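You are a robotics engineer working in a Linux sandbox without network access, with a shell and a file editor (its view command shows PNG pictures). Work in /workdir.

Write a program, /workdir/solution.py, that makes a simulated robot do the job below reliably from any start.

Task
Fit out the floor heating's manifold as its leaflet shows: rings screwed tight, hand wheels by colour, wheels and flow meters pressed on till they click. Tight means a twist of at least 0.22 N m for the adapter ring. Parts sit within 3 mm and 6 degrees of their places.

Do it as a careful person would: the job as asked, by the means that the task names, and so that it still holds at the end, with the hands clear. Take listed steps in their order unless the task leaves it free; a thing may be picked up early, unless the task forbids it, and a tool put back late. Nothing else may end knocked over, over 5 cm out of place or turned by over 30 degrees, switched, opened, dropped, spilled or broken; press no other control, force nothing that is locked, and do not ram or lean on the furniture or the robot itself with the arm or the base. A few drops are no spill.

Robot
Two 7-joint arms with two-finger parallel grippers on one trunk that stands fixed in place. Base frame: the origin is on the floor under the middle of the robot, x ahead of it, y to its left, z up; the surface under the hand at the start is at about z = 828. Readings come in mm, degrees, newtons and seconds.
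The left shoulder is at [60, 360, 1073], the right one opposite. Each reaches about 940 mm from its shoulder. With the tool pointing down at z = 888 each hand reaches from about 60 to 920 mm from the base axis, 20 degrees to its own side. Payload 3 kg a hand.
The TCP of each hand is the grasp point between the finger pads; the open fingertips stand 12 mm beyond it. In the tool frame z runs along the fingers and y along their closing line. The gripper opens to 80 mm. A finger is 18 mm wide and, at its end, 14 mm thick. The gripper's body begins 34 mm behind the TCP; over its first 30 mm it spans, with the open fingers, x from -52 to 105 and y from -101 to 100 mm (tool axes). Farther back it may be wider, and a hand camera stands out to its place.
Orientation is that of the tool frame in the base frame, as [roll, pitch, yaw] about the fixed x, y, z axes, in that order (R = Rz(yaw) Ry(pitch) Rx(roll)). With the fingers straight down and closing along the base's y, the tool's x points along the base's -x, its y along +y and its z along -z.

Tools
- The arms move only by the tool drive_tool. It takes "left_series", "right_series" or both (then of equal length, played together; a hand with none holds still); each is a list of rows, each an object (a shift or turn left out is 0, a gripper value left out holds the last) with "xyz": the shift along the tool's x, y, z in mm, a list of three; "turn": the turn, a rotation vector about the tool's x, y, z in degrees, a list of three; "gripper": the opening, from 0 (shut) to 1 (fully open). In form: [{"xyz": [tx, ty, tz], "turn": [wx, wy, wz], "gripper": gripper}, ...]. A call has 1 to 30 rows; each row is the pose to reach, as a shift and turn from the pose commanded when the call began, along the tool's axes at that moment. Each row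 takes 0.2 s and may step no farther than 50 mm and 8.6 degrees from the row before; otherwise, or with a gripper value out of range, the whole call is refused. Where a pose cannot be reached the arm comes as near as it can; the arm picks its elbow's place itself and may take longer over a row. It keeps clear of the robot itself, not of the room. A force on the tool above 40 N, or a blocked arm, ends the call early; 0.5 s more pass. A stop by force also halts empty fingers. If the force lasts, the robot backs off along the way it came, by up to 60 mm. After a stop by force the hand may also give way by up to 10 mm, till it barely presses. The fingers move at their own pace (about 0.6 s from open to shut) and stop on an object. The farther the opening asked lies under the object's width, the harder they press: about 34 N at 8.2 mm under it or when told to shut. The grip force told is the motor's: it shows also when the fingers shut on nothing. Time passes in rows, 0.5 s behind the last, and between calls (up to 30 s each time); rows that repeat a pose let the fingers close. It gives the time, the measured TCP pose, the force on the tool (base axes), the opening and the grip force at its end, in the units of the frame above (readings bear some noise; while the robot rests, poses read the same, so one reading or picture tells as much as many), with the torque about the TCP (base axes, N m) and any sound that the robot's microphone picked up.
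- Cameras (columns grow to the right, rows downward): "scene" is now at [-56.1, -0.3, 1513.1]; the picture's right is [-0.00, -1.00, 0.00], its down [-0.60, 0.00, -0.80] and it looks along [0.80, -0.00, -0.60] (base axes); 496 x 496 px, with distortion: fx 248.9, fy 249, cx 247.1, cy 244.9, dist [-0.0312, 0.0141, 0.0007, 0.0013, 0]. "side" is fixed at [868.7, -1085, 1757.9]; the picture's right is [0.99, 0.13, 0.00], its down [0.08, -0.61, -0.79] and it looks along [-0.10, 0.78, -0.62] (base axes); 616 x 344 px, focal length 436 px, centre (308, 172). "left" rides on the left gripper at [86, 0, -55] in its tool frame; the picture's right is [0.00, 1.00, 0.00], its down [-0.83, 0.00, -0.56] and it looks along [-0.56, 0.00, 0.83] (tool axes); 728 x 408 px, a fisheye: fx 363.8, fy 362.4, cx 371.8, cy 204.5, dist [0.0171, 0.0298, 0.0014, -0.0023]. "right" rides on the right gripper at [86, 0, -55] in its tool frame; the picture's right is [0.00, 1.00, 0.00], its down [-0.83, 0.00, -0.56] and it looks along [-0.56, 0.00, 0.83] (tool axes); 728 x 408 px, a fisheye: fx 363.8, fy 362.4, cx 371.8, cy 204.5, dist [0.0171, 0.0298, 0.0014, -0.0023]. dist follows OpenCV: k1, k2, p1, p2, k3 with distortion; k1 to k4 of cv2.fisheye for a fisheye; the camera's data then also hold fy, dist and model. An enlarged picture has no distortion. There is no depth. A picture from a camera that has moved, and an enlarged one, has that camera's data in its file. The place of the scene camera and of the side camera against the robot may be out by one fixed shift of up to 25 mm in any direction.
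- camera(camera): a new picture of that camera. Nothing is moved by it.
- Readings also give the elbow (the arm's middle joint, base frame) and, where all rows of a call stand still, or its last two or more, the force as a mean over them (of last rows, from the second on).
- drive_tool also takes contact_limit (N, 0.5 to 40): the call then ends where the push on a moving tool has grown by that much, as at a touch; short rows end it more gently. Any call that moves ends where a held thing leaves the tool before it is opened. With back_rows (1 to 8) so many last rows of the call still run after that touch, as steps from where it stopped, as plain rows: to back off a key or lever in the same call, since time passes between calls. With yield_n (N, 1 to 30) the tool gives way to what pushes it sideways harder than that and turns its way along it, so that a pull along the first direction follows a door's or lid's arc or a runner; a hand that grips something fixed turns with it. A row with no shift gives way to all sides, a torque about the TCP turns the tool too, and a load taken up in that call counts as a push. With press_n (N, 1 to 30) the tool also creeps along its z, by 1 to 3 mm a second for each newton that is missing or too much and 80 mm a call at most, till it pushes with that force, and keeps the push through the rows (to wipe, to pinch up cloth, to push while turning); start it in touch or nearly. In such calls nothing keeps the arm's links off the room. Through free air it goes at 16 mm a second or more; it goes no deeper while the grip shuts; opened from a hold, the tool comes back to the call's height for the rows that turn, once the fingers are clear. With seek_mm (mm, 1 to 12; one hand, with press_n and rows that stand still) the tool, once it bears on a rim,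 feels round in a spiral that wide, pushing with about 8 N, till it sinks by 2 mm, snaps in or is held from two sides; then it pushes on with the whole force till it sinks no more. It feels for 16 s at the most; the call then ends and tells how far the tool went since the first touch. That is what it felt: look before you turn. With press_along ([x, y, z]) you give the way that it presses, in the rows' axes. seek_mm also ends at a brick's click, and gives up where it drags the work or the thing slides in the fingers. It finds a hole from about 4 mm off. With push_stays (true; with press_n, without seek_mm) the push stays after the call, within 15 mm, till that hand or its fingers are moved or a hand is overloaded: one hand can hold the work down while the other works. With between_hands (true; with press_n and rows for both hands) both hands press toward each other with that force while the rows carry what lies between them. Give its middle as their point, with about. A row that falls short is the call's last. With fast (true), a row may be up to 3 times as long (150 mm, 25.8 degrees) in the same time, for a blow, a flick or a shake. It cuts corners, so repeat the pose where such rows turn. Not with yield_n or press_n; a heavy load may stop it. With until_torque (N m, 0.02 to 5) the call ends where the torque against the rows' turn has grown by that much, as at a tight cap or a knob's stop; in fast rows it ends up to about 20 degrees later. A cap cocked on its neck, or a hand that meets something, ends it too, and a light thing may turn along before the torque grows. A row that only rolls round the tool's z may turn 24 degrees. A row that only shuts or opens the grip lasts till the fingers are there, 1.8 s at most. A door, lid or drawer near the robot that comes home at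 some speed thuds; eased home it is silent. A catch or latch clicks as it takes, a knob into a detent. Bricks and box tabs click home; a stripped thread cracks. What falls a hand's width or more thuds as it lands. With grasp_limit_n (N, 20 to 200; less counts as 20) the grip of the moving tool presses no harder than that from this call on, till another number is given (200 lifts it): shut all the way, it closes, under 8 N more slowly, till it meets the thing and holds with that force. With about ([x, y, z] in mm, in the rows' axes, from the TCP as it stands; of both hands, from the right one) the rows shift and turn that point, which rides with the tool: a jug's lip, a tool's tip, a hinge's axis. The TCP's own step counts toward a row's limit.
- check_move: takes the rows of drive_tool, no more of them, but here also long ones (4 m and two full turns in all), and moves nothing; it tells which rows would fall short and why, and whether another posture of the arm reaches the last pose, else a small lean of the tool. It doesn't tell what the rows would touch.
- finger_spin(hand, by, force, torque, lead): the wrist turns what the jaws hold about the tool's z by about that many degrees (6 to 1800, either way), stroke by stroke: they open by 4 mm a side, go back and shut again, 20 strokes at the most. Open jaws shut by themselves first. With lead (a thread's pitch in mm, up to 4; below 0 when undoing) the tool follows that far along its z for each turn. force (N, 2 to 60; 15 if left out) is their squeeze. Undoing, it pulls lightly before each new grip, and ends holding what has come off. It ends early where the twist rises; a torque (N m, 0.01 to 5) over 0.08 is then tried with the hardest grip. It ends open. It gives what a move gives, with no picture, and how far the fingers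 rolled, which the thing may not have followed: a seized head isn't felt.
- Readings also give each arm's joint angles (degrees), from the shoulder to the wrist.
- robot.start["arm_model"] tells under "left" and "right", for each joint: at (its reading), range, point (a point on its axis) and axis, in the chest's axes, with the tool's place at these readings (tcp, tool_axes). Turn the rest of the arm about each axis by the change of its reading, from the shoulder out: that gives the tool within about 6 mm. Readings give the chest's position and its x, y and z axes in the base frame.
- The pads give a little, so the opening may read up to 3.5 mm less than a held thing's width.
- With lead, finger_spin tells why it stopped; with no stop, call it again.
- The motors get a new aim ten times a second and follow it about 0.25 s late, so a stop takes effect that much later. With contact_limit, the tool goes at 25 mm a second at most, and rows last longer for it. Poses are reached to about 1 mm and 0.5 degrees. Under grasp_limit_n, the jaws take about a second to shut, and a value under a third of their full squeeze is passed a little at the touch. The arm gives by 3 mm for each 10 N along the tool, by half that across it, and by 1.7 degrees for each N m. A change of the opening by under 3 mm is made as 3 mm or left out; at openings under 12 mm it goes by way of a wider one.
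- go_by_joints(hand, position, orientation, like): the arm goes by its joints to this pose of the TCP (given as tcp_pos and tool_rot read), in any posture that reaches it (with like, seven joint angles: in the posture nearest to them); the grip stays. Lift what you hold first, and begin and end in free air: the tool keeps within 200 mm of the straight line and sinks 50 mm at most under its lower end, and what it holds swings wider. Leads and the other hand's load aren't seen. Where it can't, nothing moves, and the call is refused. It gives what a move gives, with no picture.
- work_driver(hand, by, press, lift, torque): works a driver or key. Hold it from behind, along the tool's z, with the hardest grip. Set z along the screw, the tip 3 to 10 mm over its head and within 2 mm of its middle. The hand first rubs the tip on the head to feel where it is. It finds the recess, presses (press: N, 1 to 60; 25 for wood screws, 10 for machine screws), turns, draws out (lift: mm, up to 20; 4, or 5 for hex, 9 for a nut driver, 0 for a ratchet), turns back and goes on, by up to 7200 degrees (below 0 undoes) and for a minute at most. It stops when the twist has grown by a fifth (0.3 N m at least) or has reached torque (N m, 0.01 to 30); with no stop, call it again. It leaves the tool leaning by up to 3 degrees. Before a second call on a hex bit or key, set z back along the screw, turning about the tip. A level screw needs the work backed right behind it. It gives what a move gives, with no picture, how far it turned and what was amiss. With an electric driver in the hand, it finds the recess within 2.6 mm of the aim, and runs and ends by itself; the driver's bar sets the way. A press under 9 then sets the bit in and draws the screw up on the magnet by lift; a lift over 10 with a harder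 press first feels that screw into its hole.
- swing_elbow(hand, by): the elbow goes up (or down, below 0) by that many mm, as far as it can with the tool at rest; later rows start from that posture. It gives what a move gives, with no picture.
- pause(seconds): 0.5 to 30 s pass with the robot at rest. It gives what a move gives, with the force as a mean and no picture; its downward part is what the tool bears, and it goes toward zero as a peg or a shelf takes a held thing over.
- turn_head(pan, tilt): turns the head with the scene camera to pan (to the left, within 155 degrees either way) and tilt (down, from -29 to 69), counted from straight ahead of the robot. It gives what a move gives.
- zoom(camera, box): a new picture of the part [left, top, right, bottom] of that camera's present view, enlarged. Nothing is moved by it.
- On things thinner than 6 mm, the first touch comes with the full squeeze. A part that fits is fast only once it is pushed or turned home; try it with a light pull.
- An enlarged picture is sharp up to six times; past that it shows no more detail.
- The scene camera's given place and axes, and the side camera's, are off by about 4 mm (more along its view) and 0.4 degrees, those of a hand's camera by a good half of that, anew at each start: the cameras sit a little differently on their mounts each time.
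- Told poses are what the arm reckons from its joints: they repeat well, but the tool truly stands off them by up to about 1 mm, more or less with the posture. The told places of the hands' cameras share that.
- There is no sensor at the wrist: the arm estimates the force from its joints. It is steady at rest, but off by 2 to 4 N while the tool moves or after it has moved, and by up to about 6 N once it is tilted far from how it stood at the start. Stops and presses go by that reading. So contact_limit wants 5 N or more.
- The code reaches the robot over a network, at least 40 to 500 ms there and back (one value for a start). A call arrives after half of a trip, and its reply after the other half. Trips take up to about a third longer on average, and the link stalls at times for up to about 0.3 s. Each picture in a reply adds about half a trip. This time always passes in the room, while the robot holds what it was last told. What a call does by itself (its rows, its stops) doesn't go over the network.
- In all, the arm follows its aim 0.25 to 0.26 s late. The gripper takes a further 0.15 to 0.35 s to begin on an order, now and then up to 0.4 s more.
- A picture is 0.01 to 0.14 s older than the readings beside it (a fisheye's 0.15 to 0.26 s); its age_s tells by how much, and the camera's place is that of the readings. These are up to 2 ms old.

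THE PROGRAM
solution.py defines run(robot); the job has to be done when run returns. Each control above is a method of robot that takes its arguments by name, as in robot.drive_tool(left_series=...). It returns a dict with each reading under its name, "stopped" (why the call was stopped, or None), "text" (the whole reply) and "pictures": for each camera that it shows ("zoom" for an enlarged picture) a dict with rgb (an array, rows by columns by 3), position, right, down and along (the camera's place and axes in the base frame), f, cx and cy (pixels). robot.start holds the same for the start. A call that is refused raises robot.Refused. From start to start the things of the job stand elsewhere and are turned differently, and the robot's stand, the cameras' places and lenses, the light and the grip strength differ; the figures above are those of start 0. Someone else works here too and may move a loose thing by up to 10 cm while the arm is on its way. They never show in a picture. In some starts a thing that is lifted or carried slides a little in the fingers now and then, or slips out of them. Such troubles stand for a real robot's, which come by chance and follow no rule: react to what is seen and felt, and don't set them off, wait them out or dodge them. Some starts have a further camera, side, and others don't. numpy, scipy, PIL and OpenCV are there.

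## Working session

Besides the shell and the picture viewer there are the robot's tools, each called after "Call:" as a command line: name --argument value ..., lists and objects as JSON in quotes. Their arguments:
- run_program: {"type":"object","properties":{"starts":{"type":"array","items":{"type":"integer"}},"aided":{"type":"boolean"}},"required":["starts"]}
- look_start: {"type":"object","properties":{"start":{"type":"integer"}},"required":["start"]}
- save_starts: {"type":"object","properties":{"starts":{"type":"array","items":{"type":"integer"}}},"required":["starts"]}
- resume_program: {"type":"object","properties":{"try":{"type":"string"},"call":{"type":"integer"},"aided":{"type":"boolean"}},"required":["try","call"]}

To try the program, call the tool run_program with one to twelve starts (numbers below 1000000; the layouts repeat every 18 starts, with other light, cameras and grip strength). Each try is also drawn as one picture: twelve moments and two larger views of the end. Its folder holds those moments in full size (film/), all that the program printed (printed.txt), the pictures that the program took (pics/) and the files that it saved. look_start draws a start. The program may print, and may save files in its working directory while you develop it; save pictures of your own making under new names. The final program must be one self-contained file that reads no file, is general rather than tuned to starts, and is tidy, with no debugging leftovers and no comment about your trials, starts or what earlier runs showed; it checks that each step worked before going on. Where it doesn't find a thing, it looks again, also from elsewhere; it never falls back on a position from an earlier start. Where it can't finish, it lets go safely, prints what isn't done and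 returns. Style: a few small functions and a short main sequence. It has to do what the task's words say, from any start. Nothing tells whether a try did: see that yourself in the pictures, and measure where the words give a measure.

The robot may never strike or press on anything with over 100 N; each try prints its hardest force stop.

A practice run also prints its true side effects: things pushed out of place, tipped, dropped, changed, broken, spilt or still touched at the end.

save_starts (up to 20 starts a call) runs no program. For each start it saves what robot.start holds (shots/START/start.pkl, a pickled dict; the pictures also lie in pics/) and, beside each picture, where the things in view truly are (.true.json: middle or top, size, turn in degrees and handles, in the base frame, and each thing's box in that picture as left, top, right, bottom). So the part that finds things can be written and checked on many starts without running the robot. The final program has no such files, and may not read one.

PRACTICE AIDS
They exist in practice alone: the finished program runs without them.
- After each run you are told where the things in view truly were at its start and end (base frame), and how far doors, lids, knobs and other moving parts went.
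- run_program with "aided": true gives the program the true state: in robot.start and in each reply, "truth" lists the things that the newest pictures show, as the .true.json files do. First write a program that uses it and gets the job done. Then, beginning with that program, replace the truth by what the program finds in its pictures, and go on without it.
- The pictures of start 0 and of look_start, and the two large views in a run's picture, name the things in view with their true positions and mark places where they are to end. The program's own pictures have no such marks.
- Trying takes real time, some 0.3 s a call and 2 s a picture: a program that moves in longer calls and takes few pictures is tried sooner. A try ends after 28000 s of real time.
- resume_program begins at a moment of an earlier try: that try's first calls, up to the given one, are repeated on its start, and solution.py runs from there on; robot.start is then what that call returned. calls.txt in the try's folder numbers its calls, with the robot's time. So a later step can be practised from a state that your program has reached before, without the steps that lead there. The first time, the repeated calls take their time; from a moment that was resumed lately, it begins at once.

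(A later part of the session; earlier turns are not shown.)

Call:
run_program --starts '[1,5,7,10,11,15]' --aided true

```text
start 1: the program ran to its end; ended at 128 s after 71 calls; force stops 0; side effects: none; picture: runs/029_start1/film.png
truly, at the start (base frame, mm): heating manifold middle [701.0, 22.0, 868.0], turned -92.0 degrees; valve insert middle [721.0, 345.0, 852.0], turned -85.0 degrees; valve insert middle [784.0, 423.0, 852.0], turned 34.0 degrees; valve insert middle [724.0, 291.0, 852.0], turned 83.0 degrees; valve insert middle [808.0, 280.0, 852.0], turned -153.0 degrees; adapter ring middle [673.0, 443.0, 840.0], turned -87.0 degrees; red hand wheel middle [665.0, -208.0, 852.0], turned 123.0 degrees; flow meter middle [741.0, -319.0, 844.0], turned 70.0 degrees; adapter ring middle [676.0, 380.0, 840.0], turned -87.0 degrees; yellow hand wheel middle [756.0, -271.0, 852.0], turned -85.0 degrees; flow meter middle [697.0, -393.0, 844.0], turned -175.0 degrees; adapter ring middle [679.0, 316.0, 840.0], turned -87.0 degrees; green hand wheel middle [652.0, -280.0, 852.0], turned -85.0 degrees; flow meter middle [688.0, -342.0, 863.0], turned -85.0 degrees; adapter ring middle [682.0, 252.0, 840.0], turned -87.0 degrees; blue hand wheel middle [734.0, -198.0, 852.0], turned 8.0 degrees
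truly, at the end (base frame, mm): heating manifold middle [701.0, 22.0, 868.0], turned -92.0 degrees; valve insert middle [696.0, 387.0, 844.0], turned 168.0 degrees; valve insert middle [721.0, 478.0, 844.0], turned 30.0 degrees; valve insert middle [660.0, 299.0, 844.0], turned 40.0 degrees; valve insert middle [764.0, 314.0, 844.0], turned 165.0 degrees; adapter ring middle [663.0, 463.0, 840.0], turned -95.0 degrees; red hand wheel middle [665.0, -208.0, 852.0], turned 123.0 degrees; flow meter middle [741.0, -319.0, 844.0], turned 70.0 degrees; adapter ring middle [658.0, 399.0, 840.0], turned -95.0 degrees; yellow hand wheel middle [756.0, -271.0, 852.0], turned -85.0 degrees; flow meter middle [697.0, -393.0, 844.0], turned -175.0 degrees; adapter ring middle [645.0, 344.0, 840.0], turned -104.0 degrees; green hand wheel middle [652.0, -280.0, 852.0], turned -85.0 degrees; flow meter middle [688.0, -342.0, 863.0], turned -85.0 degrees; adapter ring middle [648.0, 270.0, 840.0], turned -94.0 degrees; blue hand wheel middle [734.0, -198.0, 852.0], turned 8.0 degrees
[([722.0, 370.0, 844.0], 78, -171.0), ([728.0, 465.0, 844.0], 78, 32.0), ([690.0, 280.0, 844.0], 78, 45.0), ([796.0, 305.0, 844.0], 78, 175.0)]
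[([696.0, 387.0, 844.0], 78, 168.0), ([721.0, 478.0, 844.0], 78, 30.0), ([660.0, 299.0, 844.0], 78, 40.0), ([764.0, 314.0, 844.0], 78, 165.0)]

start 5: the program ran to its end; ended at 116 s after 70 calls; force stops 0; side effects: none; picture: runs/029_start5/film.png
truly, at the start (base frame, mm): heating manifold middle [689.0, 88.0, 868.0], turned -88.0 degrees; valve insert middle [745.0, 306.0, 852.0], turned -172.0 degrees; valve insert middle [567.0, 454.0, 852.0], turned -160.0 degrees; valve insert middle [745.0, 353.0, 852.0], turned 157.0 degrees; valve insert middle [656.0, 387.0, 852.0], turned 87.0 degrees; adapter ring middle [608.0, 509.0, 840.0], turned -89.0 degrees; red hand wheel middle [626.0, -152.0, 852.0], turned -93.0 degrees; flow meter middle [718.0, -295.0, 863.0], turned -93.0 degrees; adapter ring middle [610.0, 445.0, 840.0], turned -89.0 degrees; yellow hand wheel middle [726.0, -231.0, 852.0], turned -93.0 degrees; flow meter middle [651.0, -336.0, 844.0], turned -145.0 degrees; adapter ring middle [600.0, 390.0, 840.0], turned 159.0 degrees; green hand wheel middle [622.0, -225.0, 852.0], turned -93.0 degrees; flow meter middle [648.0, -291.0, 863.0], turned -93.0 degrees; adapter ring middle [648.0, 326.0, 840.0], turned 10.0 degrees; blue hand wheel middle [730.0, -158.0, 852.0], turned -93.0 degrees
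truly, at the end (base frame, mm): heating manifold middle [689.0, 88.0, 868.0], turned -88.0 degrees; valve insert middle [721.0, 301.0, 844.0], turned 138.0 degrees; valve insert middle [587.0, 483.0, 844.0], turned 105.0 degrees; valve insert middle [719.0, 363.0, 844.0], turned 120.0 degrees; valve insert middle [614.0, 414.0, 844.0], turned 97.0 degrees; adapter ring middle [609.0, 509.0, 840.0], turned -89.0 degrees; red hand wheel middle [626.0, -152.0, 852.0], turned -93.0 degrees; flow meter middle [718.0, -295.0, 863.0], turned -93.0 degrees; adapter ring middle [618.0, 444.0, 840.0], turned -88.0 degrees; yellow hand wheel middle [726.0, -231.0, 852.0], turned -93.0 degrees; flow meter middle [651.0, -336.0, 844.0], turned -145.0 degrees; adapter ring middle [599.0, 388.0, 840.0], turned 158.0 degrees; green hand wheel middle [622.0, -225.0, 852.0], turned -93.0 degrees; flow meter middle [648.0, -291.0, 863.0], turned -93.0 degrees; adapter ring middle [648.0, 326.0, 840.0], turned 10.0 degrees; blue hand wheel middle [730.0, -158.0, 852.0], turned -93.0 degrees
[([745.0, 306.0, 852.0], 0, -172.0), ([587.0, 483.0, 844.0], 78, 106.0), ([718.0, 350.0, 844.0], 78, 113.0), ([614.0, 414.0, 844.0], 78, 97.0)]
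[([721.0, 301.0, 844.0], 78, 138.0), ([587.0, 483.0, 844.0], 78, 105.0), ([719.0, 363.0, 844.0], 78, 120.0), ([614.0, 414.0, 844.0], 78, 97.0)]

start 7: the program ran to its end; ended at 120 s after 72 calls; force stops 0; side effects: none; picture: runs/029_start7/film.png
truly, at the start (base frame, mm): heating manifold middle [616.0, -21.0, 868.0], turned -80.0 degrees; valve insert middle [688.0, 262.0, 852.0], turned -35.0 degrees; valve insert middle [646.0, 332.0, 852.0], turned -156.0 degrees; valve insert middle [615.0, 385.0, 852.0], turned -105.0 degrees; valve insert middle [629.0, 269.0, 852.0], turned -134.0 degrees; adapter ring middle [567.0, 396.0, 840.0], turned -85.0 degrees; red hand wheel middle [547.0, -247.0, 852.0], turned -89.0 degrees; flow meter middle [651.0, -382.0, 863.0], turned -89.0 degrees; adapter ring middle [573.0, 332.0, 840.0], turned -85.0 degrees; yellow hand wheel middle [653.0, -317.0, 852.0], turned -89.0 degrees; flow meter middle [597.0, -455.0, 863.0], turned -95.0 degrees; adapter ring middle [576.0, 278.0, 840.0], turned 102.0 degrees; green hand wheel middle [549.0, -320.0, 852.0], turned -89.0 degrees; flow meter middle [581.0, -384.0, 863.0], turned -89.0 degrees; adapter ring middle [578.0, 198.0, 840.0], turned -75.0 degrees; blue hand wheel middle [616.0, -235.0, 852.0], turned -90.0 degrees
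truly, at the end (base frame, mm): heating manifold middle [616.0, -21.0, 868.0], turned -80.0 degrees; valve insert middle [638.0, 262.0, 844.0], turned -49.0 degrees; valve insert middle [619.0, 353.0, 852.0], turned -147.0 degrees; valve insert middle [585.0, 404.0, 852.0], turned -101.0 degrees; valve insert middle [621.0, 296.0, 844.0], turned -98.0 degrees; adapter ring middle [536.0, 411.0, 840.0], turned -81.0 degrees; red hand wheel middle [547.0, -247.0, 852.0], turned -89.0 degrees; flow meter middle [651.0, -382.0, 863.0], turned -89.0 degrees; adapter ring middle [547.0, 348.0, 840.0], turned -81.0 degrees; yellow hand wheel middle [653.0, -317.0, 852.0], turned -89.0 degrees; flow meter middle [597.0, -455.0, 863.0], turned -95.0 degrees; adapter ring middle [554.0, 294.0, 840.0], turned 106.0 degrees; green hand wheel middle [549.0, -320.0, 852.0], turned -89.0 degrees; flow meter middle [581.0, -384.0, 863.0], turned -89.0 degrees; adapter ring middle [562.0, 214.0, 840.0], turned -71.0 degrees; blue hand wheel middle [616.0, -235.0, 852.0], turned -90.0 degrees
[([667.0, 288.0, 852.0], 0, -23.0), ([619.0, 353.0, 852.0], 0, -147.0), ([585.0, 404.0, 852.0], 0, -101.0), ([596.0, 292.0, 852.0], 0, -135.0)]
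[([638.0, 262.0, 844.0], 78, -49.0), ([619.0, 353.0, 852.0], 0, -147.0), ([585.0, 404.0, 852.0], 0, -101.0), ([621.0, 296.0, 844.0], 77, -98.0)]

start 10: the program ran to its end; ended at 110 s after 70 calls; force stops 0; side effects: none; picture: runs/029_start10/film.png
truly, at the start (base frame, mm): heating manifold middle [716.0, -69.0, 868.0], turned -92.0 degrees; valve insert middle [709.0, 298.0, 852.0], turned 116.0 degrees; valve insert middle [725.0, 146.0, 852.0], turned -11.0 degrees; valve insert middle [794.0, 245.0, 852.0], turned -68.0 degrees; valve insert middle [715.0, 211.0, 852.0], turned -38.0 degrees; adapter ring middle [655.0, 340.0, 840.0], turned -86.0 degrees; red hand wheel middle [680.0, -301.0, 852.0], turned -7.0 degrees; flow meter middle [793.0, -464.0, 844.0], turned -129.0 degrees; adapter ring middle [639.0, 274.0, 840.0], turned -58.0 degrees; yellow hand wheel middle [776.0, -373.0, 852.0], turned -94.0 degrees; flow meter middle [734.0, -488.0, 863.0], turned -94.0 degrees; adapter ring middle [664.0, 212.0, 840.0], turned -86.0 degrees; green hand wheel middle [695.0, -363.0, 852.0], turned 76.0 degrees; flow meter middle [698.0, -432.0, 863.0], turned -94.0 degrees; adapter ring middle [647.0, 158.0, 840.0], turned -22.0 degrees; blue hand wheel middle [782.0, -300.0, 852.0], turned -94.0 degrees
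truly, at the end (base frame, mm): heating manifold middle [716.0, -69.0, 868.0], turned -92.0 degrees; valve insert middle [665.0, 284.0, 848.0], turned 104.0 degrees; valve insert middle [734.0, 170.0, 844.0], turned -34.0 degrees; valve insert middle [753.0, 249.0, 844.0], turned -83.0 degrees; valve insert middle [684.0, 242.0, 844.0], turned -79.0 degrees; adapter ring middle [655.0, 340.0, 840.0], turned -86.0 degrees; red hand wheel middle [680.0, -301.0, 852.0], turned -7.0 degrees; flow meter middle [793.0, -464.0, 844.0], turned -129.0 degrees; adapter ring middle [635.0, 273.0, 840.0], turned -58.0 degrees; yellow hand wheel middle [776.0, -373.0, 852.0], turned -94.0 degrees; flow meter middle [734.0, -488.0, 863.0], turned -94.0 degrees; adapter ring middle [664.0, 212.0, 840.0], turned -86.0 degrees; green hand wheel middle [695.0, -363.0, 852.0], turned 76.0 degrees; flow meter middle [698.0, -432.0, 863.0], turned -94.0 degrees; adapter ring middle [647.0, 158.0, 840.0], turned -22.0 degrees; blue hand wheel middle [782.0, -300.0, 852.0], turned -94.0 degrees
[([709.0, 298.0, 852.0], 0, 116.0), ([734.0, 170.0, 844.0], 78, -34.0), ([753.0, 249.0, 844.0], 78, -82.0), ([715.0, 211.0, 852.0], 0, -38.0)]
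[([665.0, 284.0, 848.0], 62, 104.0), ([734.0, 170.0, 844.0], 78, -34.0), ([753.0, 249.0, 844.0], 78, -83.0), ([684.0, 242.0, 844.0], 78, -79.0)]

start 11: the program ran to its end; ended at 109 s after 70 calls; force stops 0; side effects: none; picture: runs/029_start11/film.png
truly, at the start (base frame, mm): heating manifold middle [664.0, -57.0, 868.0], turned -91.0 degrees; valve insert middle [690.0, 301.0, 852.0], turned 26.0 degrees; valve insert middle [668.0, 241.0, 852.0], turned -143.0 degrees; valve insert middle [742.0, 140.0, 852.0], turned 160.0 degrees; valve insert middle [673.0, 147.0, 852.0], turned -150.0 degrees; adapter ring middle [619.0, 346.0, 840.0], turned -90.0 degrees; red hand wheel middle [605.0, -301.0, 852.0], turned 45.0 degrees; flow meter middle [719.0, -453.0, 863.0], turned -91.0 degrees; adapter ring middle [619.0, 282.0, 840.0], turned -90.0 degrees; yellow hand wheel middle [724.0, -388.0, 852.0], turned -91.0 degrees; flow meter middle [670.0, -508.0, 863.0], turned 61.0 degrees; adapter ring middle [600.0, 228.0, 840.0], turned 65.0 degrees; green hand wheel middle [647.0, -381.0, 852.0], turned -3.0 degrees; flow meter middle [627.0, -434.0, 844.0], turned 152.0 degrees; adapter ring middle [622.0, 164.0, 840.0], turned -173.0 degrees; blue hand wheel middle [726.0, -315.0, 852.0], turned -91.0 degrees
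truly, at the end (base frame, mm): heating manifold middle [663.0, -57.0, 868.0], turned -91.0 degrees; valve insert middle [659.0, 266.0, 844.0], turned -58.0 degrees; valve insert middle [642.0, 240.0, 844.0], turned -108.0 degrees; valve insert middle [714.0, 133.0, 848.0], turned 150.0 degrees; valve insert middle [669.0, 177.0, 844.0], turned 166.0 degrees; adapter ring middle [619.0, 346.0, 840.0], turned -90.0 degrees; red hand wheel middle [605.0, -301.0, 852.0], turned 45.0 degrees; flow meter middle [719.0, -453.0, 863.0], turned -91.0 degrees; adapter ring middle [615.0, 281.0, 840.0], turned -89.0 degrees; yellow hand wheel middle [724.0, -388.0, 852.0], turned -91.0 degrees; flow meter middle [670.0, -508.0, 863.0], turned 61.0 degrees; adapter ring middle [600.0, 228.0, 840.0], turned 65.0 degrees; green hand wheel middle [647.0, -381.0, 852.0], turned -3.0 degrees; flow meter middle [627.0, -434.0, 844.0], turned 152.0 degrees; adapter ring middle [622.0, 164.0, 840.0], turned -173.0 degrees; blue hand wheel middle [726.0, -315.0, 852.0], turned -91.0 degrees
[([659.0, 266.0, 844.0], 78, -57.0), ([642.0, 240.0, 844.0], 78, -106.0), ([742.0, 140.0, 852.0], 0, 160.0), ([673.0, 147.0, 852.0], 0, -150.0)]
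[([659.0, 266.0, 844.0], 78, -58.0), ([642.0, 240.0, 844.0], 78, -108.0), ([714.0, 133.0, 848.0], 62, 150.0), ([669.0, 177.0, 844.0], 78, 166.0)]

start 15: the program ran to its end; ended at 111 s after 70 calls; force stops 0; side effects: none; picture: runs/029_start15/film.png
truly, at the start (base frame, mm): heating manifold middle [694.0, -83.0, 868.0], turned -87.0 degrees; valve insert middle [716.0, 350.0, 852.0], turned 66.0 degrees; valve insert middle [737.0, 125.0, 852.0], turned 68.0 degrees; valve insert middle [727.0, 226.0, 852.0], turned -92.0 degrees; valve insert middle [799.0, 250.0, 852.0], turned 14.0 degrees; adapter ring middle [654.0, 330.0, 840.0], turned -83.0 degrees; red hand wheel middle [648.0, -312.0, 852.0], turned -84.0 degrees; flow meter middle [762.0, -440.0, 863.0], turned -84.0 degrees; adapter ring middle [662.0, 267.0, 840.0], turned -83.0 degrees; yellow hand wheel middle [732.0, -382.0, 852.0], turned -92.0 degrees; flow meter middle [775.0, -506.0, 844.0], turned -174.0 degrees; adapter ring middle [651.0, 201.0, 840.0], turned -17.0 degrees; green hand wheel middle [656.0, -385.0, 852.0], turned -84.0 degrees; flow meter middle [635.0, -434.0, 844.0], turned 113.0 degrees; adapter ring middle [679.0, 140.0, 840.0], turned -83.0 degrees; blue hand wheel middle [713.0, -300.0, 852.0], turned 162.0 degrees
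truly, at the end (base frame, mm): heating manifold middle [694.0, -83.0, 868.0], turned -87.0 degrees; valve insert middle [730.0, 344.0, 853.0], turned 71.0 degrees; valve insert middle [737.0, 125.0, 852.0], turned 68.0 degrees; valve insert middle [695.0, 232.0, 844.0], turned -98.0 degrees; valve insert middle [740.0, 258.0, 844.0], turned 78.0 degrees; adapter ring middle [654.0, 330.0, 840.0], turned -83.0 degrees; red hand wheel middle [648.0, -312.0, 852.0], turned -84.0 degrees; flow meter middle [762.0, -440.0, 863.0], turned -84.0 degrees; adapter ring middle [663.0, 267.0, 840.0], turned -83.0 degrees; yellow hand wheel middle [732.0, -382.0, 852.0], turned -92.0 degrees; flow meter middle [775.0, -506.0, 844.0], turned -174.0 degrees; adapter ring middle [651.0, 201.0, 840.0], turned -17.0 degrees; green hand wheel middle [656.0, -385.0, 852.0], turned -84.0 degrees; flow meter middle [635.0, -434.0, 844.0], turned 113.0 degrees; adapter ring middle [679.0, 140.0, 840.0], turned -83.0 degrees; blue hand wheel middle [713.0, -300.0, 852.0], turned 162.0 degrees
[([716.0, 350.0, 852.0], 0, 66.0), ([737.0, 125.0, 852.0], 0, 68.0), ([694.0, 231.0, 844.0], 78, -96.0), ([767.0, 261.0, 852.0], 0, 34.0)]
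[([730.0, 344.0, 853.0], 33, 71.0), ([737.0, 125.0, 852.0], 0, 68.0), ([695.0, 232.0, 844.0], 78, -98.0), ([740.0, 258.0, 844.0], 78, 78.0)]
```

```bash
cd /workdir && ls && wc -l src/*.py
```

```text
S.py
__pycache__
build.py
cstat.py
data
dev.py
ed.py
exp.py
fix.pkl
held.pkl
kin.py
log.py
mont.py
mot.py
o1.txt
o2.txt
obs.pkl
opt.json
pics
plane.py
res_insert.pkl
res_meter.pkl
res_ring.pkl
res_wheel.pkl
runs
sel.py
shots
solution.py
src
start0
t1.py
t10.py
t11.py
t12.py
t13.py
t14.py
t15.py
t16.py
t17.py
t18.py
t19.py
t2.py
t20.py
t21.py
t22.py
t23.py
t24.py
t25.py
t26.py
t27.py
t3.py
t4.py
t5.py
t6.py
t7.py
t8.py
t9.py
tab.py
top.py
trays.pkl
viz.py
  252 src/1_base.py
  249 src/2_vision.py
  130 src/3_find.py
  222 src/4_arm.py
  279 src/5_plan.py
  369 src/6_job.py
 1501 total
```

```bash
cd /workdir && cat src/1_base.py src/2_vision.py
```

```text
"""Fit out a floor heating manifold: valve inserts, adapter rings, hand wheels, flow meters.

Lengths are in mm, angles in degrees, places in the robot's base frame.
"""
import itertools
from contextlib import suppress
from dataclasses import dataclass, replace

import cv2
import numpy as np
from scipy.optimize import least_squares
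from scipy.spatial.transform import Rotation

X, Y, UP = np.eye(3)
FLAT = np.array([1.0, 1.0, 0.0])
COUNTER = 828.0
LEAD = 1.5  # of the rings' thread


class Trouble(Exception):
    """A step did not work out."""


class Lost(Trouble):
    """A part has left the fingers."""


def unit(v):
    return v / (np.linalg.norm(v, axis=-1, keepdims=True) + 1e-12)


def turn(axis, degrees):
    x, y, z = axis
    cross = np.array([[0, -z, y], [z, 0, -x], [-y, x, 0]])
    angle = np.radians(degrees)
    return np.eye(3) + np.sin(angle) * cross + (1 - np.cos(angle)) * cross @ cross


def rotation(vector):
    return Rotation.from_rotvec(vector, degrees=True).as_matrix()


def rotation_vector(matrix):
    return Rotation.from_matrix(matrix).as_rotvec(degrees=True)


def swing(a, b):
    """The rotation vector of the shortest turn from direction a to direction b."""
    axis = np.cross(a, b)
    sine = np.linalg.norm(axis)
    return (axis / sine if sine > 1e-9 else X) * np.degrees(np.arctan2(sine, a @ b))


def bearing(v):
    return np.degrees(np.arctan2(v[1], v[0]))


def tilt_of(direction):
    return np.degrees(np.arccos(np.clip(direction[2], -1, 1)))


def tool_axes(heading, lean=0.0):
    """Fingers down, tips leaning along the heading; the camera is on the side it comes from."""
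    return turn(UP, heading) @ np.diag([-1.0, 1.0, -1.0]) @ turn(Y, -lean)


@dataclass(eq=False)
class Pose:
    """A place and axes: of a hand's TCP, or of a thing's middle on the counter (x away, y left)."""
    origin: np.ndarray
    axes: np.ndarray
    score: float = 0.0

    def place(self, *local):
        return self.origin + self.axes @ np.array(local, float)

    def local(self, point):
        return (point - self.origin) @ self.axes

    def moved(self, matrix, shift):
        return replace(self, origin=matrix @ self.origin + shift, axes=matrix @ self.axes)

    def shifted(self, shift):
        return replace(self, origin=self.origin + shift)

    @property
    def lean(self):
        return tilt_of(-self.axes[:, 2])

    @property
    def heading(self):
        return bearing(-self.axes[:, 0])

    def resembles(self, other):
        return (np.linalg.norm(self.origin - other.origin) < 12
                and np.linalg.norm(rotation_vector(self.axes.T @ other.axes)) < 18)


# ------------------------------------------------------------------------------- the things

@dataclass(frozen=True)
class Shape:
    """A round thing.

    Bands are (from, to, radius, radius, colour), lines drawn on it (height, radius), and the
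    bore is (height, radius, colour). Tilts are those at which it can rest. Grips are the heights
    down to which the fingertips may reach. It slides in by `depth`, and then rests `proud`
    above its seat.
    """
    name: str
    colour: str
    bands: tuple
    lines: tuple = ()
    bore: tuple = (0, 0, None)
    tilts: tuple = (0,)
    grips: tuple = ()
    depth: float = 0.0
    proud: float = 0.0
    clicks: bool = False
    doubt: float = 1.15  # a lower likeness than this is taken for something else

    @property
    def height(self):
        return self.bands[-1][1]

    @property
    def radius(self):
        return max(max(band[2:4]) for band in self.bands)

    @property
    def heart(self):
        """The height of the middle of its main colour."""
        return np.mean([band[:2] for band in self.bands if band[4] == self.colour])

    def sag(self, tilt):
        """How far it reaches below its foot at a tilt."""
        sine, cosine = np.sin(np.radians(tilt)), np.cos(np.radians(tilt))
        return max(b[2 + end] * sine - b[end] * cosine for b in self.bands for end in (0, 1))

    def radius_at(self, h):
        heights = [v for band in self.bands for v in (band[0], band[1] - 1e-6)]
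        return np.interp(h, heights, [r for band in self.bands for r in band[2:4]], -1, -1)


INSERT = Shape("valve insert", "steel",
               ((0, 1.6, 6.6, 7.8, None), (1.6, 20, 7.8, 7.8, None), (20, 23, 11.8, 11.8, "steel"),
                (23, 36, 7.7, 7.7, "steel"), (36, 41, 1.5, 1.5, "steel")),
               lines=((5.2, 7.9), (7, 7.9), (12.2, 7.9), (14, 7.9)),
               tilts=(0, 78.7, 107.5), grips=(26,), depth=20, doubt=0.8)
RING = Shape("adapter ring", "black", ((0, 16, 17.6, 17.6, "black"),), bore=(16, 8.5, None),
             tilts=(0, 90), grips=(3, 10), depth=4, proud=4)
METER = Shape("flow meter", "red",
              ((0, 15, 6.3, 6.3, "brass"), (15, 29, 12.1, 12.1, "red"), (29, 62.5, 7.9, 7.9, None)),
              lines=((5.9, 6.4), (7.1, 6.4)),
              tilts=(0, 97.4), grips=(32, 16), depth=14, clicks=True, proud=1.5, doubt=0.92)
WHEELS = {colour: Shape(colour + " hand wheel", colour,
                        ((0, 35, 21.6, 20.2, colour), (35, 40, 20.2, 18.2, colour)),
                        tilts=(0, 92.3), grips=(17,), depth=8, clicks=True, proud=1.2)
          for colour in ("red", "yellow", "green", "blue")}
SPIGOT = Shape("spigot", None, ((0, 16, 12.5, 12.5, "brass"),), bore=(16, 8.25, "bore"))
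SOCKET = Shape("socket", None, ((0, 16, 12.3, 12.3, "brass"),), ((16, 8.4),), (13.8, 6.95, "bore"))


@dataclass(eq=False)
class Part:
    """A round thing at a place: the middle of its lower end and the direction to its upper."""
    shape: Shape
    foot: np.ndarray
    axis: np.ndarray
    score: float = 0.0

    def at(self, height):
        return self.foot + height * self.axis

    @property
    def middle(self):
        return self.at(self.shape.height / 2)

    @property
    def tilt(self):
        return tilt_of(self.axis)

    def moved(self, matrix, shift):
        return replace(self, foot=matrix @ self.foot + shift, axis=matrix @ self.axis)

    def seen_from(self, pose):
        return self.moved(pose.axes.T, -pose.origin @ pose.axes)

    def carried_by(self, pose):
        return self.moved(pose.axes, pose.origin)


@dataclass(eq=False)
class Tray(Pose):
    name: str = ""
    HALF, FLOOR, RIM = np.array([99.0, 130.0]), 4.0, 12.5
    CUPS = {"green tray": [(48.3, y, 11.5, 18) for y in (96, 32, -32, -96)],
            "white tray": [(x, y, 10.3, 16) for x, y in
                           ((49.5, -45), (-20.4, -45), (19.6, -98), (-55.3, -98))]}
    REPEATS = ()

    def holds(self, point):
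        return bool(np.all(abs(self.local(point)[:2]) < self.HALF))

    def cups(self):
        return [Part(Shape("cup", None, ((0, top, r, r, None),)), self.place(x, y, 0), UP)
                for x, y, r, top in self.CUPS[self.name]]

    def corners(self, inset=0.0):
        x, y = self.HALF - inset
        return [self.place(a * x, b * y, self.RIM) for a, b in ((1, 1), (1, -1), (-1, -1), (-1, 1))]

    def marks(self, eye):
        corners, edges, spots = self.corners(), [], []
        for a, b in zip(corners, np.roll(corners, -1, 0)):
            out = np.cross(UP, unit(b - a))
            line = np.linspace(a, b, 40)[3:-3]
            if (eye - a) @ out > 0.35 * (eye - a) @ UP:
                line = line - 3.5 * out - (self.RIM - 2) * UP
            edges += [[*point, *unit(b - a)] for point in line]
            spots += [[*point + off * out, weight / 28] for point in line[2::5] for off, weight in
                      ((-45, 0.3), (-12, 0.3), (-2.5, 0.4), (2.5, -0.6), (9, -0.4))]
        return Marks(np.array(edges), {self.name: np.array(spots)})


@dataclass(eq=False)
class Manifold(Pose):
    """Stations count from left to right; `fitted` lists (shape, station) of what is on it."""
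    fitted: tuple = ()
    name = "manifold"
    ACROSS = (93.0, 31.0, -31.0, -93.0)
    BACK, FRONT = 42.0, -36.2
    REPEATS = (-62.0, 62.0)  # shifted sideways by these, it looks much the same

    def seat(self, shape, station):
        """A part as it sits when it is home."""
        x, z = {SPIGOT: (self.BACK, 64), INSERT: (self.BACK, 60), RING: (self.BACK, 72),
                SOCKET: (self.FRONT, 48), METER: (self.FRONT, 49)}.get(shape, (self.BACK, 79))
        return Part(shape, self.place(x, self.ACROSS[station], z), UP)

    def parts(self):
        own = itertools.product((SPIGOT, SOCKET), range(4))
        return [self.seat(shape, station) for shape, station in (*own, *self.fitted)]

    def marks(self, eye):
        marks = marks_of(self.parts(), eye)
        bars = np.array([[*self.place(x, sign * y, z), weight / 20]
                         for x, z in ((self.FRONT, 46), (self.BACK, 59)) for sign in (-1, 1)
                         for y, weight in ((62, 0.5), (114, 1), (142, -1), (165, -1))])
        marks.spots["brass"] = np.vstack([marks.spots.get("brass", bars[:0]), bars])
        return marks


# ----------------------------------------------------------------------------------- seeing

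COLOURS = {  # hue, its tolerance, range of saturation, range of brightness
    "red": (1, 11, 0.6, 2, 0.07, 2), "yellow": (52, 9, 0.58, 2, 0.25, 2),
    "green": (124, 22, 0.45, 2, 0.12, 2), "blue": (223, 25, 0.5, 2, 0.07, 2),
    "brass": (38, 15, 0.62, 2, 0.1, 2), "bore": (0, 999, -1, 2, -1, 0.1),
    "black": (0, 999, -1, 0.24, -1, 0.26), "steel": (0, 999, -1, 0.32, 0.2, 2),
    "wood": (24, 9, 0.38, 0.76, 0.1, 2),
    "green tray": (140, 30, 0.25, 2, -1, 2), "white tray": (0, 999, -1, 0.28, 0.3, 2)}


def blur(image, sigma):
    return cv2.GaussianBlur(image, (0, 0), sigma) if sigma else image


def above(value, limit, softness):
    return np.clip(0.5 + (value - limit) / softness, 0, 1)


class View:
    """A hand camera's picture; `fix` is a shift and a turn of the camera along its own axes."""

    def __init__(self, picture, fix=np.zeros(6)):
        self.picture = picture
        self.rgb = np.asarray(picture["rgb"], np.float32) / 255
        self.free = np.ones(self.rgb.shape[:2], np.float32)
        self.maps = {("free", 0): self.free}
        self.mount(fix)

    def hide(self, corners):
        """Disregard what lies behind a solid with these corners."""
        cv2.fillConvexPoly(self.free, cv2.convexHull(self.pixels(corners).astype(np.int32)), 0)

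    def mount(self, fix):
        axes = np.array([self.picture[key] for key in ("right", "down", "along")], float)
        self.eye = np.asarray(self.picture["position"], float) + fix[:3] @ axes
        self.axes = rotation(fix[3:]) @ axes

    def pixels(self, points):
        picture = self.picture
        x, y, z = np.moveaxis((points - self.eye) @ self.axes.T, -1, 0)
        k, r = picture["dist"], np.sqrt(x * x + y * y) + 1e-9
        t = np.arctan2(r, z)
        s = t * t
        gain = t * (1 + s * (k[0] + s * (k[1] + s * (k[2] + s * k[3])))) / r
        return np.stack([picture["cx"] + picture["f"] * gain * x,
                         picture["cy"] + picture["fy"] * gain * y], -1)

    def shows(self, points, margin=3):
        uv = self.pixels(points)
        return np.all((uv > margin) & (uv < np.array(self.rgb.shape[1::-1]) - margin), -1)

    def map(self, name, sigma=0):
        """How much each pixel has of a colour; for "edges", the doubled direction of edges."""
        if (name, sigma) not in self.maps:
            self.maps[name, sigma] = (blur(self.map(name), sigma) if sigma else
                                      self.edges() if name == "edges" else self.colour(name))
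        return self.maps[name, sigma]

    def colour(self, name):
        hue, spread, pale, vivid, dark, bright = COLOURS[name]
        h, s, v = cv2.split(cv2.cvtColor(blur(self.rgb, 1.0), cv2.COLOR_RGB2HSV))
        s = s * v / (v + 0.02)
        return (above(spread, abs((h - hue + 180) % 360 - 180), 6) * above(s, pale, 0.14)
                * above(vivid, s, 0.14) * above(v, dark, 0.08) * above(bright, v, 0.08) * self.free)

    def edges(self):
        smooth = blur(self.rgb, 0.9)
        gx, gy = (cv2.Sobel(smooth, -1, *order, scale=0.125) for order in ((1, 0), (0, 1)))
        xx, yy, xy = (gx * gx).sum(2), (gy * gy).sum(2), (gx * gy).sum(2)
        faint = 0.002 + 0.03 * blur(smooth.mean(2), 4)
        energy = np.sqrt((xx + yy + faint ** 2) * (blur(xx + yy, 2.5) + faint ** 2))
        return np.dstack([xx - yy, 2 * xy]) * (self.free / energy)[..., None]

    def sample(self, name, points, sigma=0):
        """The map's values at a grid (rows, columns, 3) of points."""
        uv = self.pixels(points).astype(np.float32)
        return cv2.remap(self.map(name, sigma), uv, None, cv2.INTER_LINEAR)


@dataclass
class Marks:
    """What a thing should look like.

    Edges are rows of point and tangent; spots are, for each colour, rows of point and weight.
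    """
    edges: np.ndarray
    spots: dict


def cross_axes(axis, towards):
    side = np.cross(axis, towards)
    side = unit(side if side @ side > 1e-6 else np.cross(axis, X + 0.1 * Y))
    return side, np.cross(side, axis)


def cast(part, starts, directions, steps, shrink=0.0):
    """At which height rays first enter a part, whether they do, and where."""
    points = starts[:, None] + steps[:, None] * directions[:, None] - part.foot
    h = points @ part.axis
    r = np.sqrt(np.maximum((points * points).sum(2) - h * h, 0))
    within = r < part.shape.radius_at(h) - shrink
    first = np.arange(len(h)), within.argmax(1)
    return h[first], within.any(1), points[first] + part.foot


def unhidden(points, eye, parts, reach=60):
    """Which points no part hides from the eye."""
    rays, free = unit(eye - points), np.ones(len(points), bool)
    for part in parts:
        near = free & (np.linalg.norm(np.cross(rays, part.middle - points), axis=1)
                       < np.hypot(part.shape.height / 2, part.shape.radius))
        free[near] = ~cast(part, points[near], rays[near], np.arange(0.8, reach, 1.5), 0.15)[1]
    return free


def outline(part, eye):
    """Points and tangents of those edges of a part that can be seen from the eye."""
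    shape, points, tangents = part.shape, [], []
    side, front = cross_axes(part.axis, eye - part.middle)
    circles = {(band[end], band[2 + end]) for band in shape.bands for end in (0, 1)}
    for h, r in [shape.bore[:2], *circles, *shape.lines]:
        angles = np.linspace(0, 2 * np.pi, int(2.6 * r), endpoint=False)[:, None]
        points += [part.at(h) + r * (np.cos(angles) * front + np.sin(angles) * side)]
        tangents += [np.cos(angles) * side - np.sin(angles) * front]
    for (low, high, r0, r1, _), sign in itertools.product(shape.bands, (-1, 1)):
        cosine = min(r0 / max((eye - part.middle) @ front, 1e-6), 1)
        out = cosine * front + sign * np.sqrt(1 - cosine ** 2) * side
        a, b = part.at(low) + r0 * out, part.at(high) + r1 * out
        count = int(np.linalg.norm(np.cross(unit(a - eye), b - a)) / 2.2)
        points += [a + (np.arange(count)[:, None] + 0.5) / max(count, 1) * (b - a)]
        tangents += [np.tile(unit(b - a), (count, 1))]
    bore, points, tangents = len(points[0]), np.vstack(points), np.vstack(tangents)
    seen = unhidden(points, eye, [part])
    seen[:bore] = (eye - part.at(shape.height)) @ part.axis > 0
    return np.column_stack([points, tangents])[seen]


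def colour_spots(part, eye):
    """Points that should show a colour (weight > 0) or should not show the main one (< 0)."""
    shape, gaze = part.shape, unit(part.middle - eye)
    side, along = cross_axes(gaze, part.axis)
    step, reach = max(shape.radius / 5, 2), np.hypot(shape.height / 2, shape.radius)
    u, v = np.meshgrid(*(np.arange(-(size // step) - 3, size // step + 4) * step
                         for size in (shape.radius, reach)))
    plane = part.middle + u.reshape(-1, 1) * side + v.reshape(-1, 1) * along
    h, hit, points = cast(part, plane, unit(plane - eye), np.arange(-reach, reach, 1.2))
    colours = np.array([band[4] for band in shape.bands], object)[
        np.searchsorted([band[1] for band in shape.bands[:-1]], h)]
    rays, mouth = plane - eye, part.at(shape.bore[0]) - eye
    off = rays * (mouth @ part.axis / (rays @ part.axis + 1e-9))[:, None] - mouth
    if mouth @ part.axis < 0:
        colours[np.linalg.norm(off, axis=1) < shape.bore[1]] = shape.bore[2]
    points, spots = np.where(hit[:, None], points, plane), {}
    for colour in set(colours[hit]) - {None}:
        own = hit & (colours == colour)
        weights = own / np.sqrt(own.sum() * np.sum(hit & colours.astype(bool)))
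        if colour == shape.colour:
            grown = cv2.dilate(own.reshape(u.shape).astype(np.uint8), np.ones((5, 5)))
            halo = (grown.ravel() > 0) & ~hit
            weights = weights - halo / max(halo.sum(), 1)
        spots[colour] = np.column_stack([points, weights])[weights != 0]
    return spots


def marks_of(parts, eye, screens=()):
    """The marks of some parts, without those that they or the screens hide from each other."""
    edges, spots = [], {}
    for part in parts:
        others = [other for other in (*parts, *screens) if other is not part]
        rows = outline(part, eye)
        edges.append(rows[unhidden(rows[:, :3], eye, others, 90)])
        for colour, rows in colour_spots(part, eye).items():
            spots.setdefault(colour, []).append(rows[unhidden(rows[:, :3], eye, others, 90)])
    spots = {colour: np.vstack(rows) for colour, rows in spots.items()}
    total = sum(np.maximum(rows[:, 3], 0).sum() for rows in spots.values())
    return Marks(np.vstack(edges), {colour: rows * [1, 1, 1, 1 / max(total, 0.3)]
                                    for colour, rows in spots.items() if len(rows)})


def colour_likeness(view, spots, matrices, shifts, sigma):
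    return sum(view.sample(colour, rows[:, :3] @ matrices + shifts[:, None], sigma) @ rows[:, 3]
               for colour, rows in spots.items())


def likeness(view, marks, matrices, shifts, sigma=0, colour_share=1.0):
    """How well the picture agrees with the marks, for each of many small moves of them."""
    shown = view.shows(marks.edges[:, :3])
    if shown.sum() < 12:
        return np.zeros(len(shifts))
    points, tangents = np.hsplit(marks.edges[shown], 2)
    dx, dy = unit(view.pixels(points + 0.1 * tangents) - view.pixels(points)).T
    wanted = np.column_stack([dy * dy - dx * dx, -2 * dx * dy]) / len(shown)
    matrices = matrices.transpose(0, 2, 1)
    edges = view.sample("edges", points @ matrices + shifts[:, None], sigma)
    colours = colour_likeness(view, marks.spots, matrices, shifts, sigma)
    return np.einsum("ijk,jk->i", edges, wanted) + colour_share * colours


def fit(view, marks, pivot, slides, turns=(), finest=0.15, stiffness=0.0):
    """Search, coarse to fine, the move of the marks that suits the picture best.

    Slides are vectors as long as the search is wide; turns likewise are rotation vectors about
    the pivot. Returns the move as matrix and shift, and its score.
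    """
    slides, turns = np.reshape(slides, (-1, 3)), np.reshape(turns, (-1, 3))
    count, widest = len(slides) + len(turns), np.linalg.norm(slides, axis=1).max()
    half = 3 if count < 4 else 2
    grid = np.array(list(itertools.product(range(-half, half + 1), repeat=count))) / half
    scale = view.picture["f"] / np.linalg.norm(pivot - view.eye)
    best, span = np.zeros(count), 1.0
    while True:
        tries, step = best + span * grid, span * widest / half
        matrices = rotation(tries[:, len(slides):] @ turns)
        shifts = pivot - matrices @ pivot + tries[:, :len(slides)] @ slides
        sigma = min((0, 1, 2, 4, 8), key=lambda s: abs(s - 0.4 * step * scale))
        scores = likeness(view, marks, matrices, shifts, sigma, min(step / 1.5, 1))
        k = np.argmax(scores - stiffness * (tries ** 2).sum(1))
        if step < finest:
            return matrices[k], shifts[k], likeness(view, marks, matrices[[k]], shifts[[k]])[0]
        best, span = tries[k], span * (0.4 if half == 3 else 0.5)


def fit_part(view, part, slides, turns=(), screens=(), plain=False, **options):
    marks = Marks(outline(part, view.eye), {}) if plain else marks_of([part], view.eye, screens)
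    matrix, shift, score = fit(view, marks, part.middle, slides, turns, **options)
    return replace(part.moved(matrix, shift), score=score)


def scan(view, marks, pivot, reach, step, yaws=(0,), most=1):
    """The level moves, within reach, at which the colours of the marks suit best."""
    gx, gy = np.meshgrid(*(np.arange(-size, size + 1, step) for size in reach))
    offsets = gx.reshape(-1, 1) * X + gy.reshape(-1, 1) * Y
    every = {colour: 1 + len(rows) // 140 for colour, rows in marks.spots.items()}
    spots = {colour: rows[::every[colour]] * [1, 1, 1, every[colour]]
             for colour, rows in marks.spots.items()}
    sigma = 2 if step * view.picture["f"] > 4 * np.linalg.norm(pivot - view.eye) else 1
    matrices = [turn(UP, yaw) for yaw in yaws]
    scores = np.array([colour_likeness(view, spots, m.T, offsets + pivot - m @ pivot, sigma)
                       for m in matrices])
    best = scores.max(0).reshape(gx.shape).astype(np.float32)
    peaks = np.flatnonzero((best == cv2.dilate(best, np.ones((7, 7)))) & (best > 0.15))
    moves = []
    for k in peaks[np.argsort(-best.ravel()[peaks])][:most]:
        matrix = matrices[scores[:, k].argmax()]
        moves.append((matrix, offsets[k] + pivot - matrix @ pivot))
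    return moves
```

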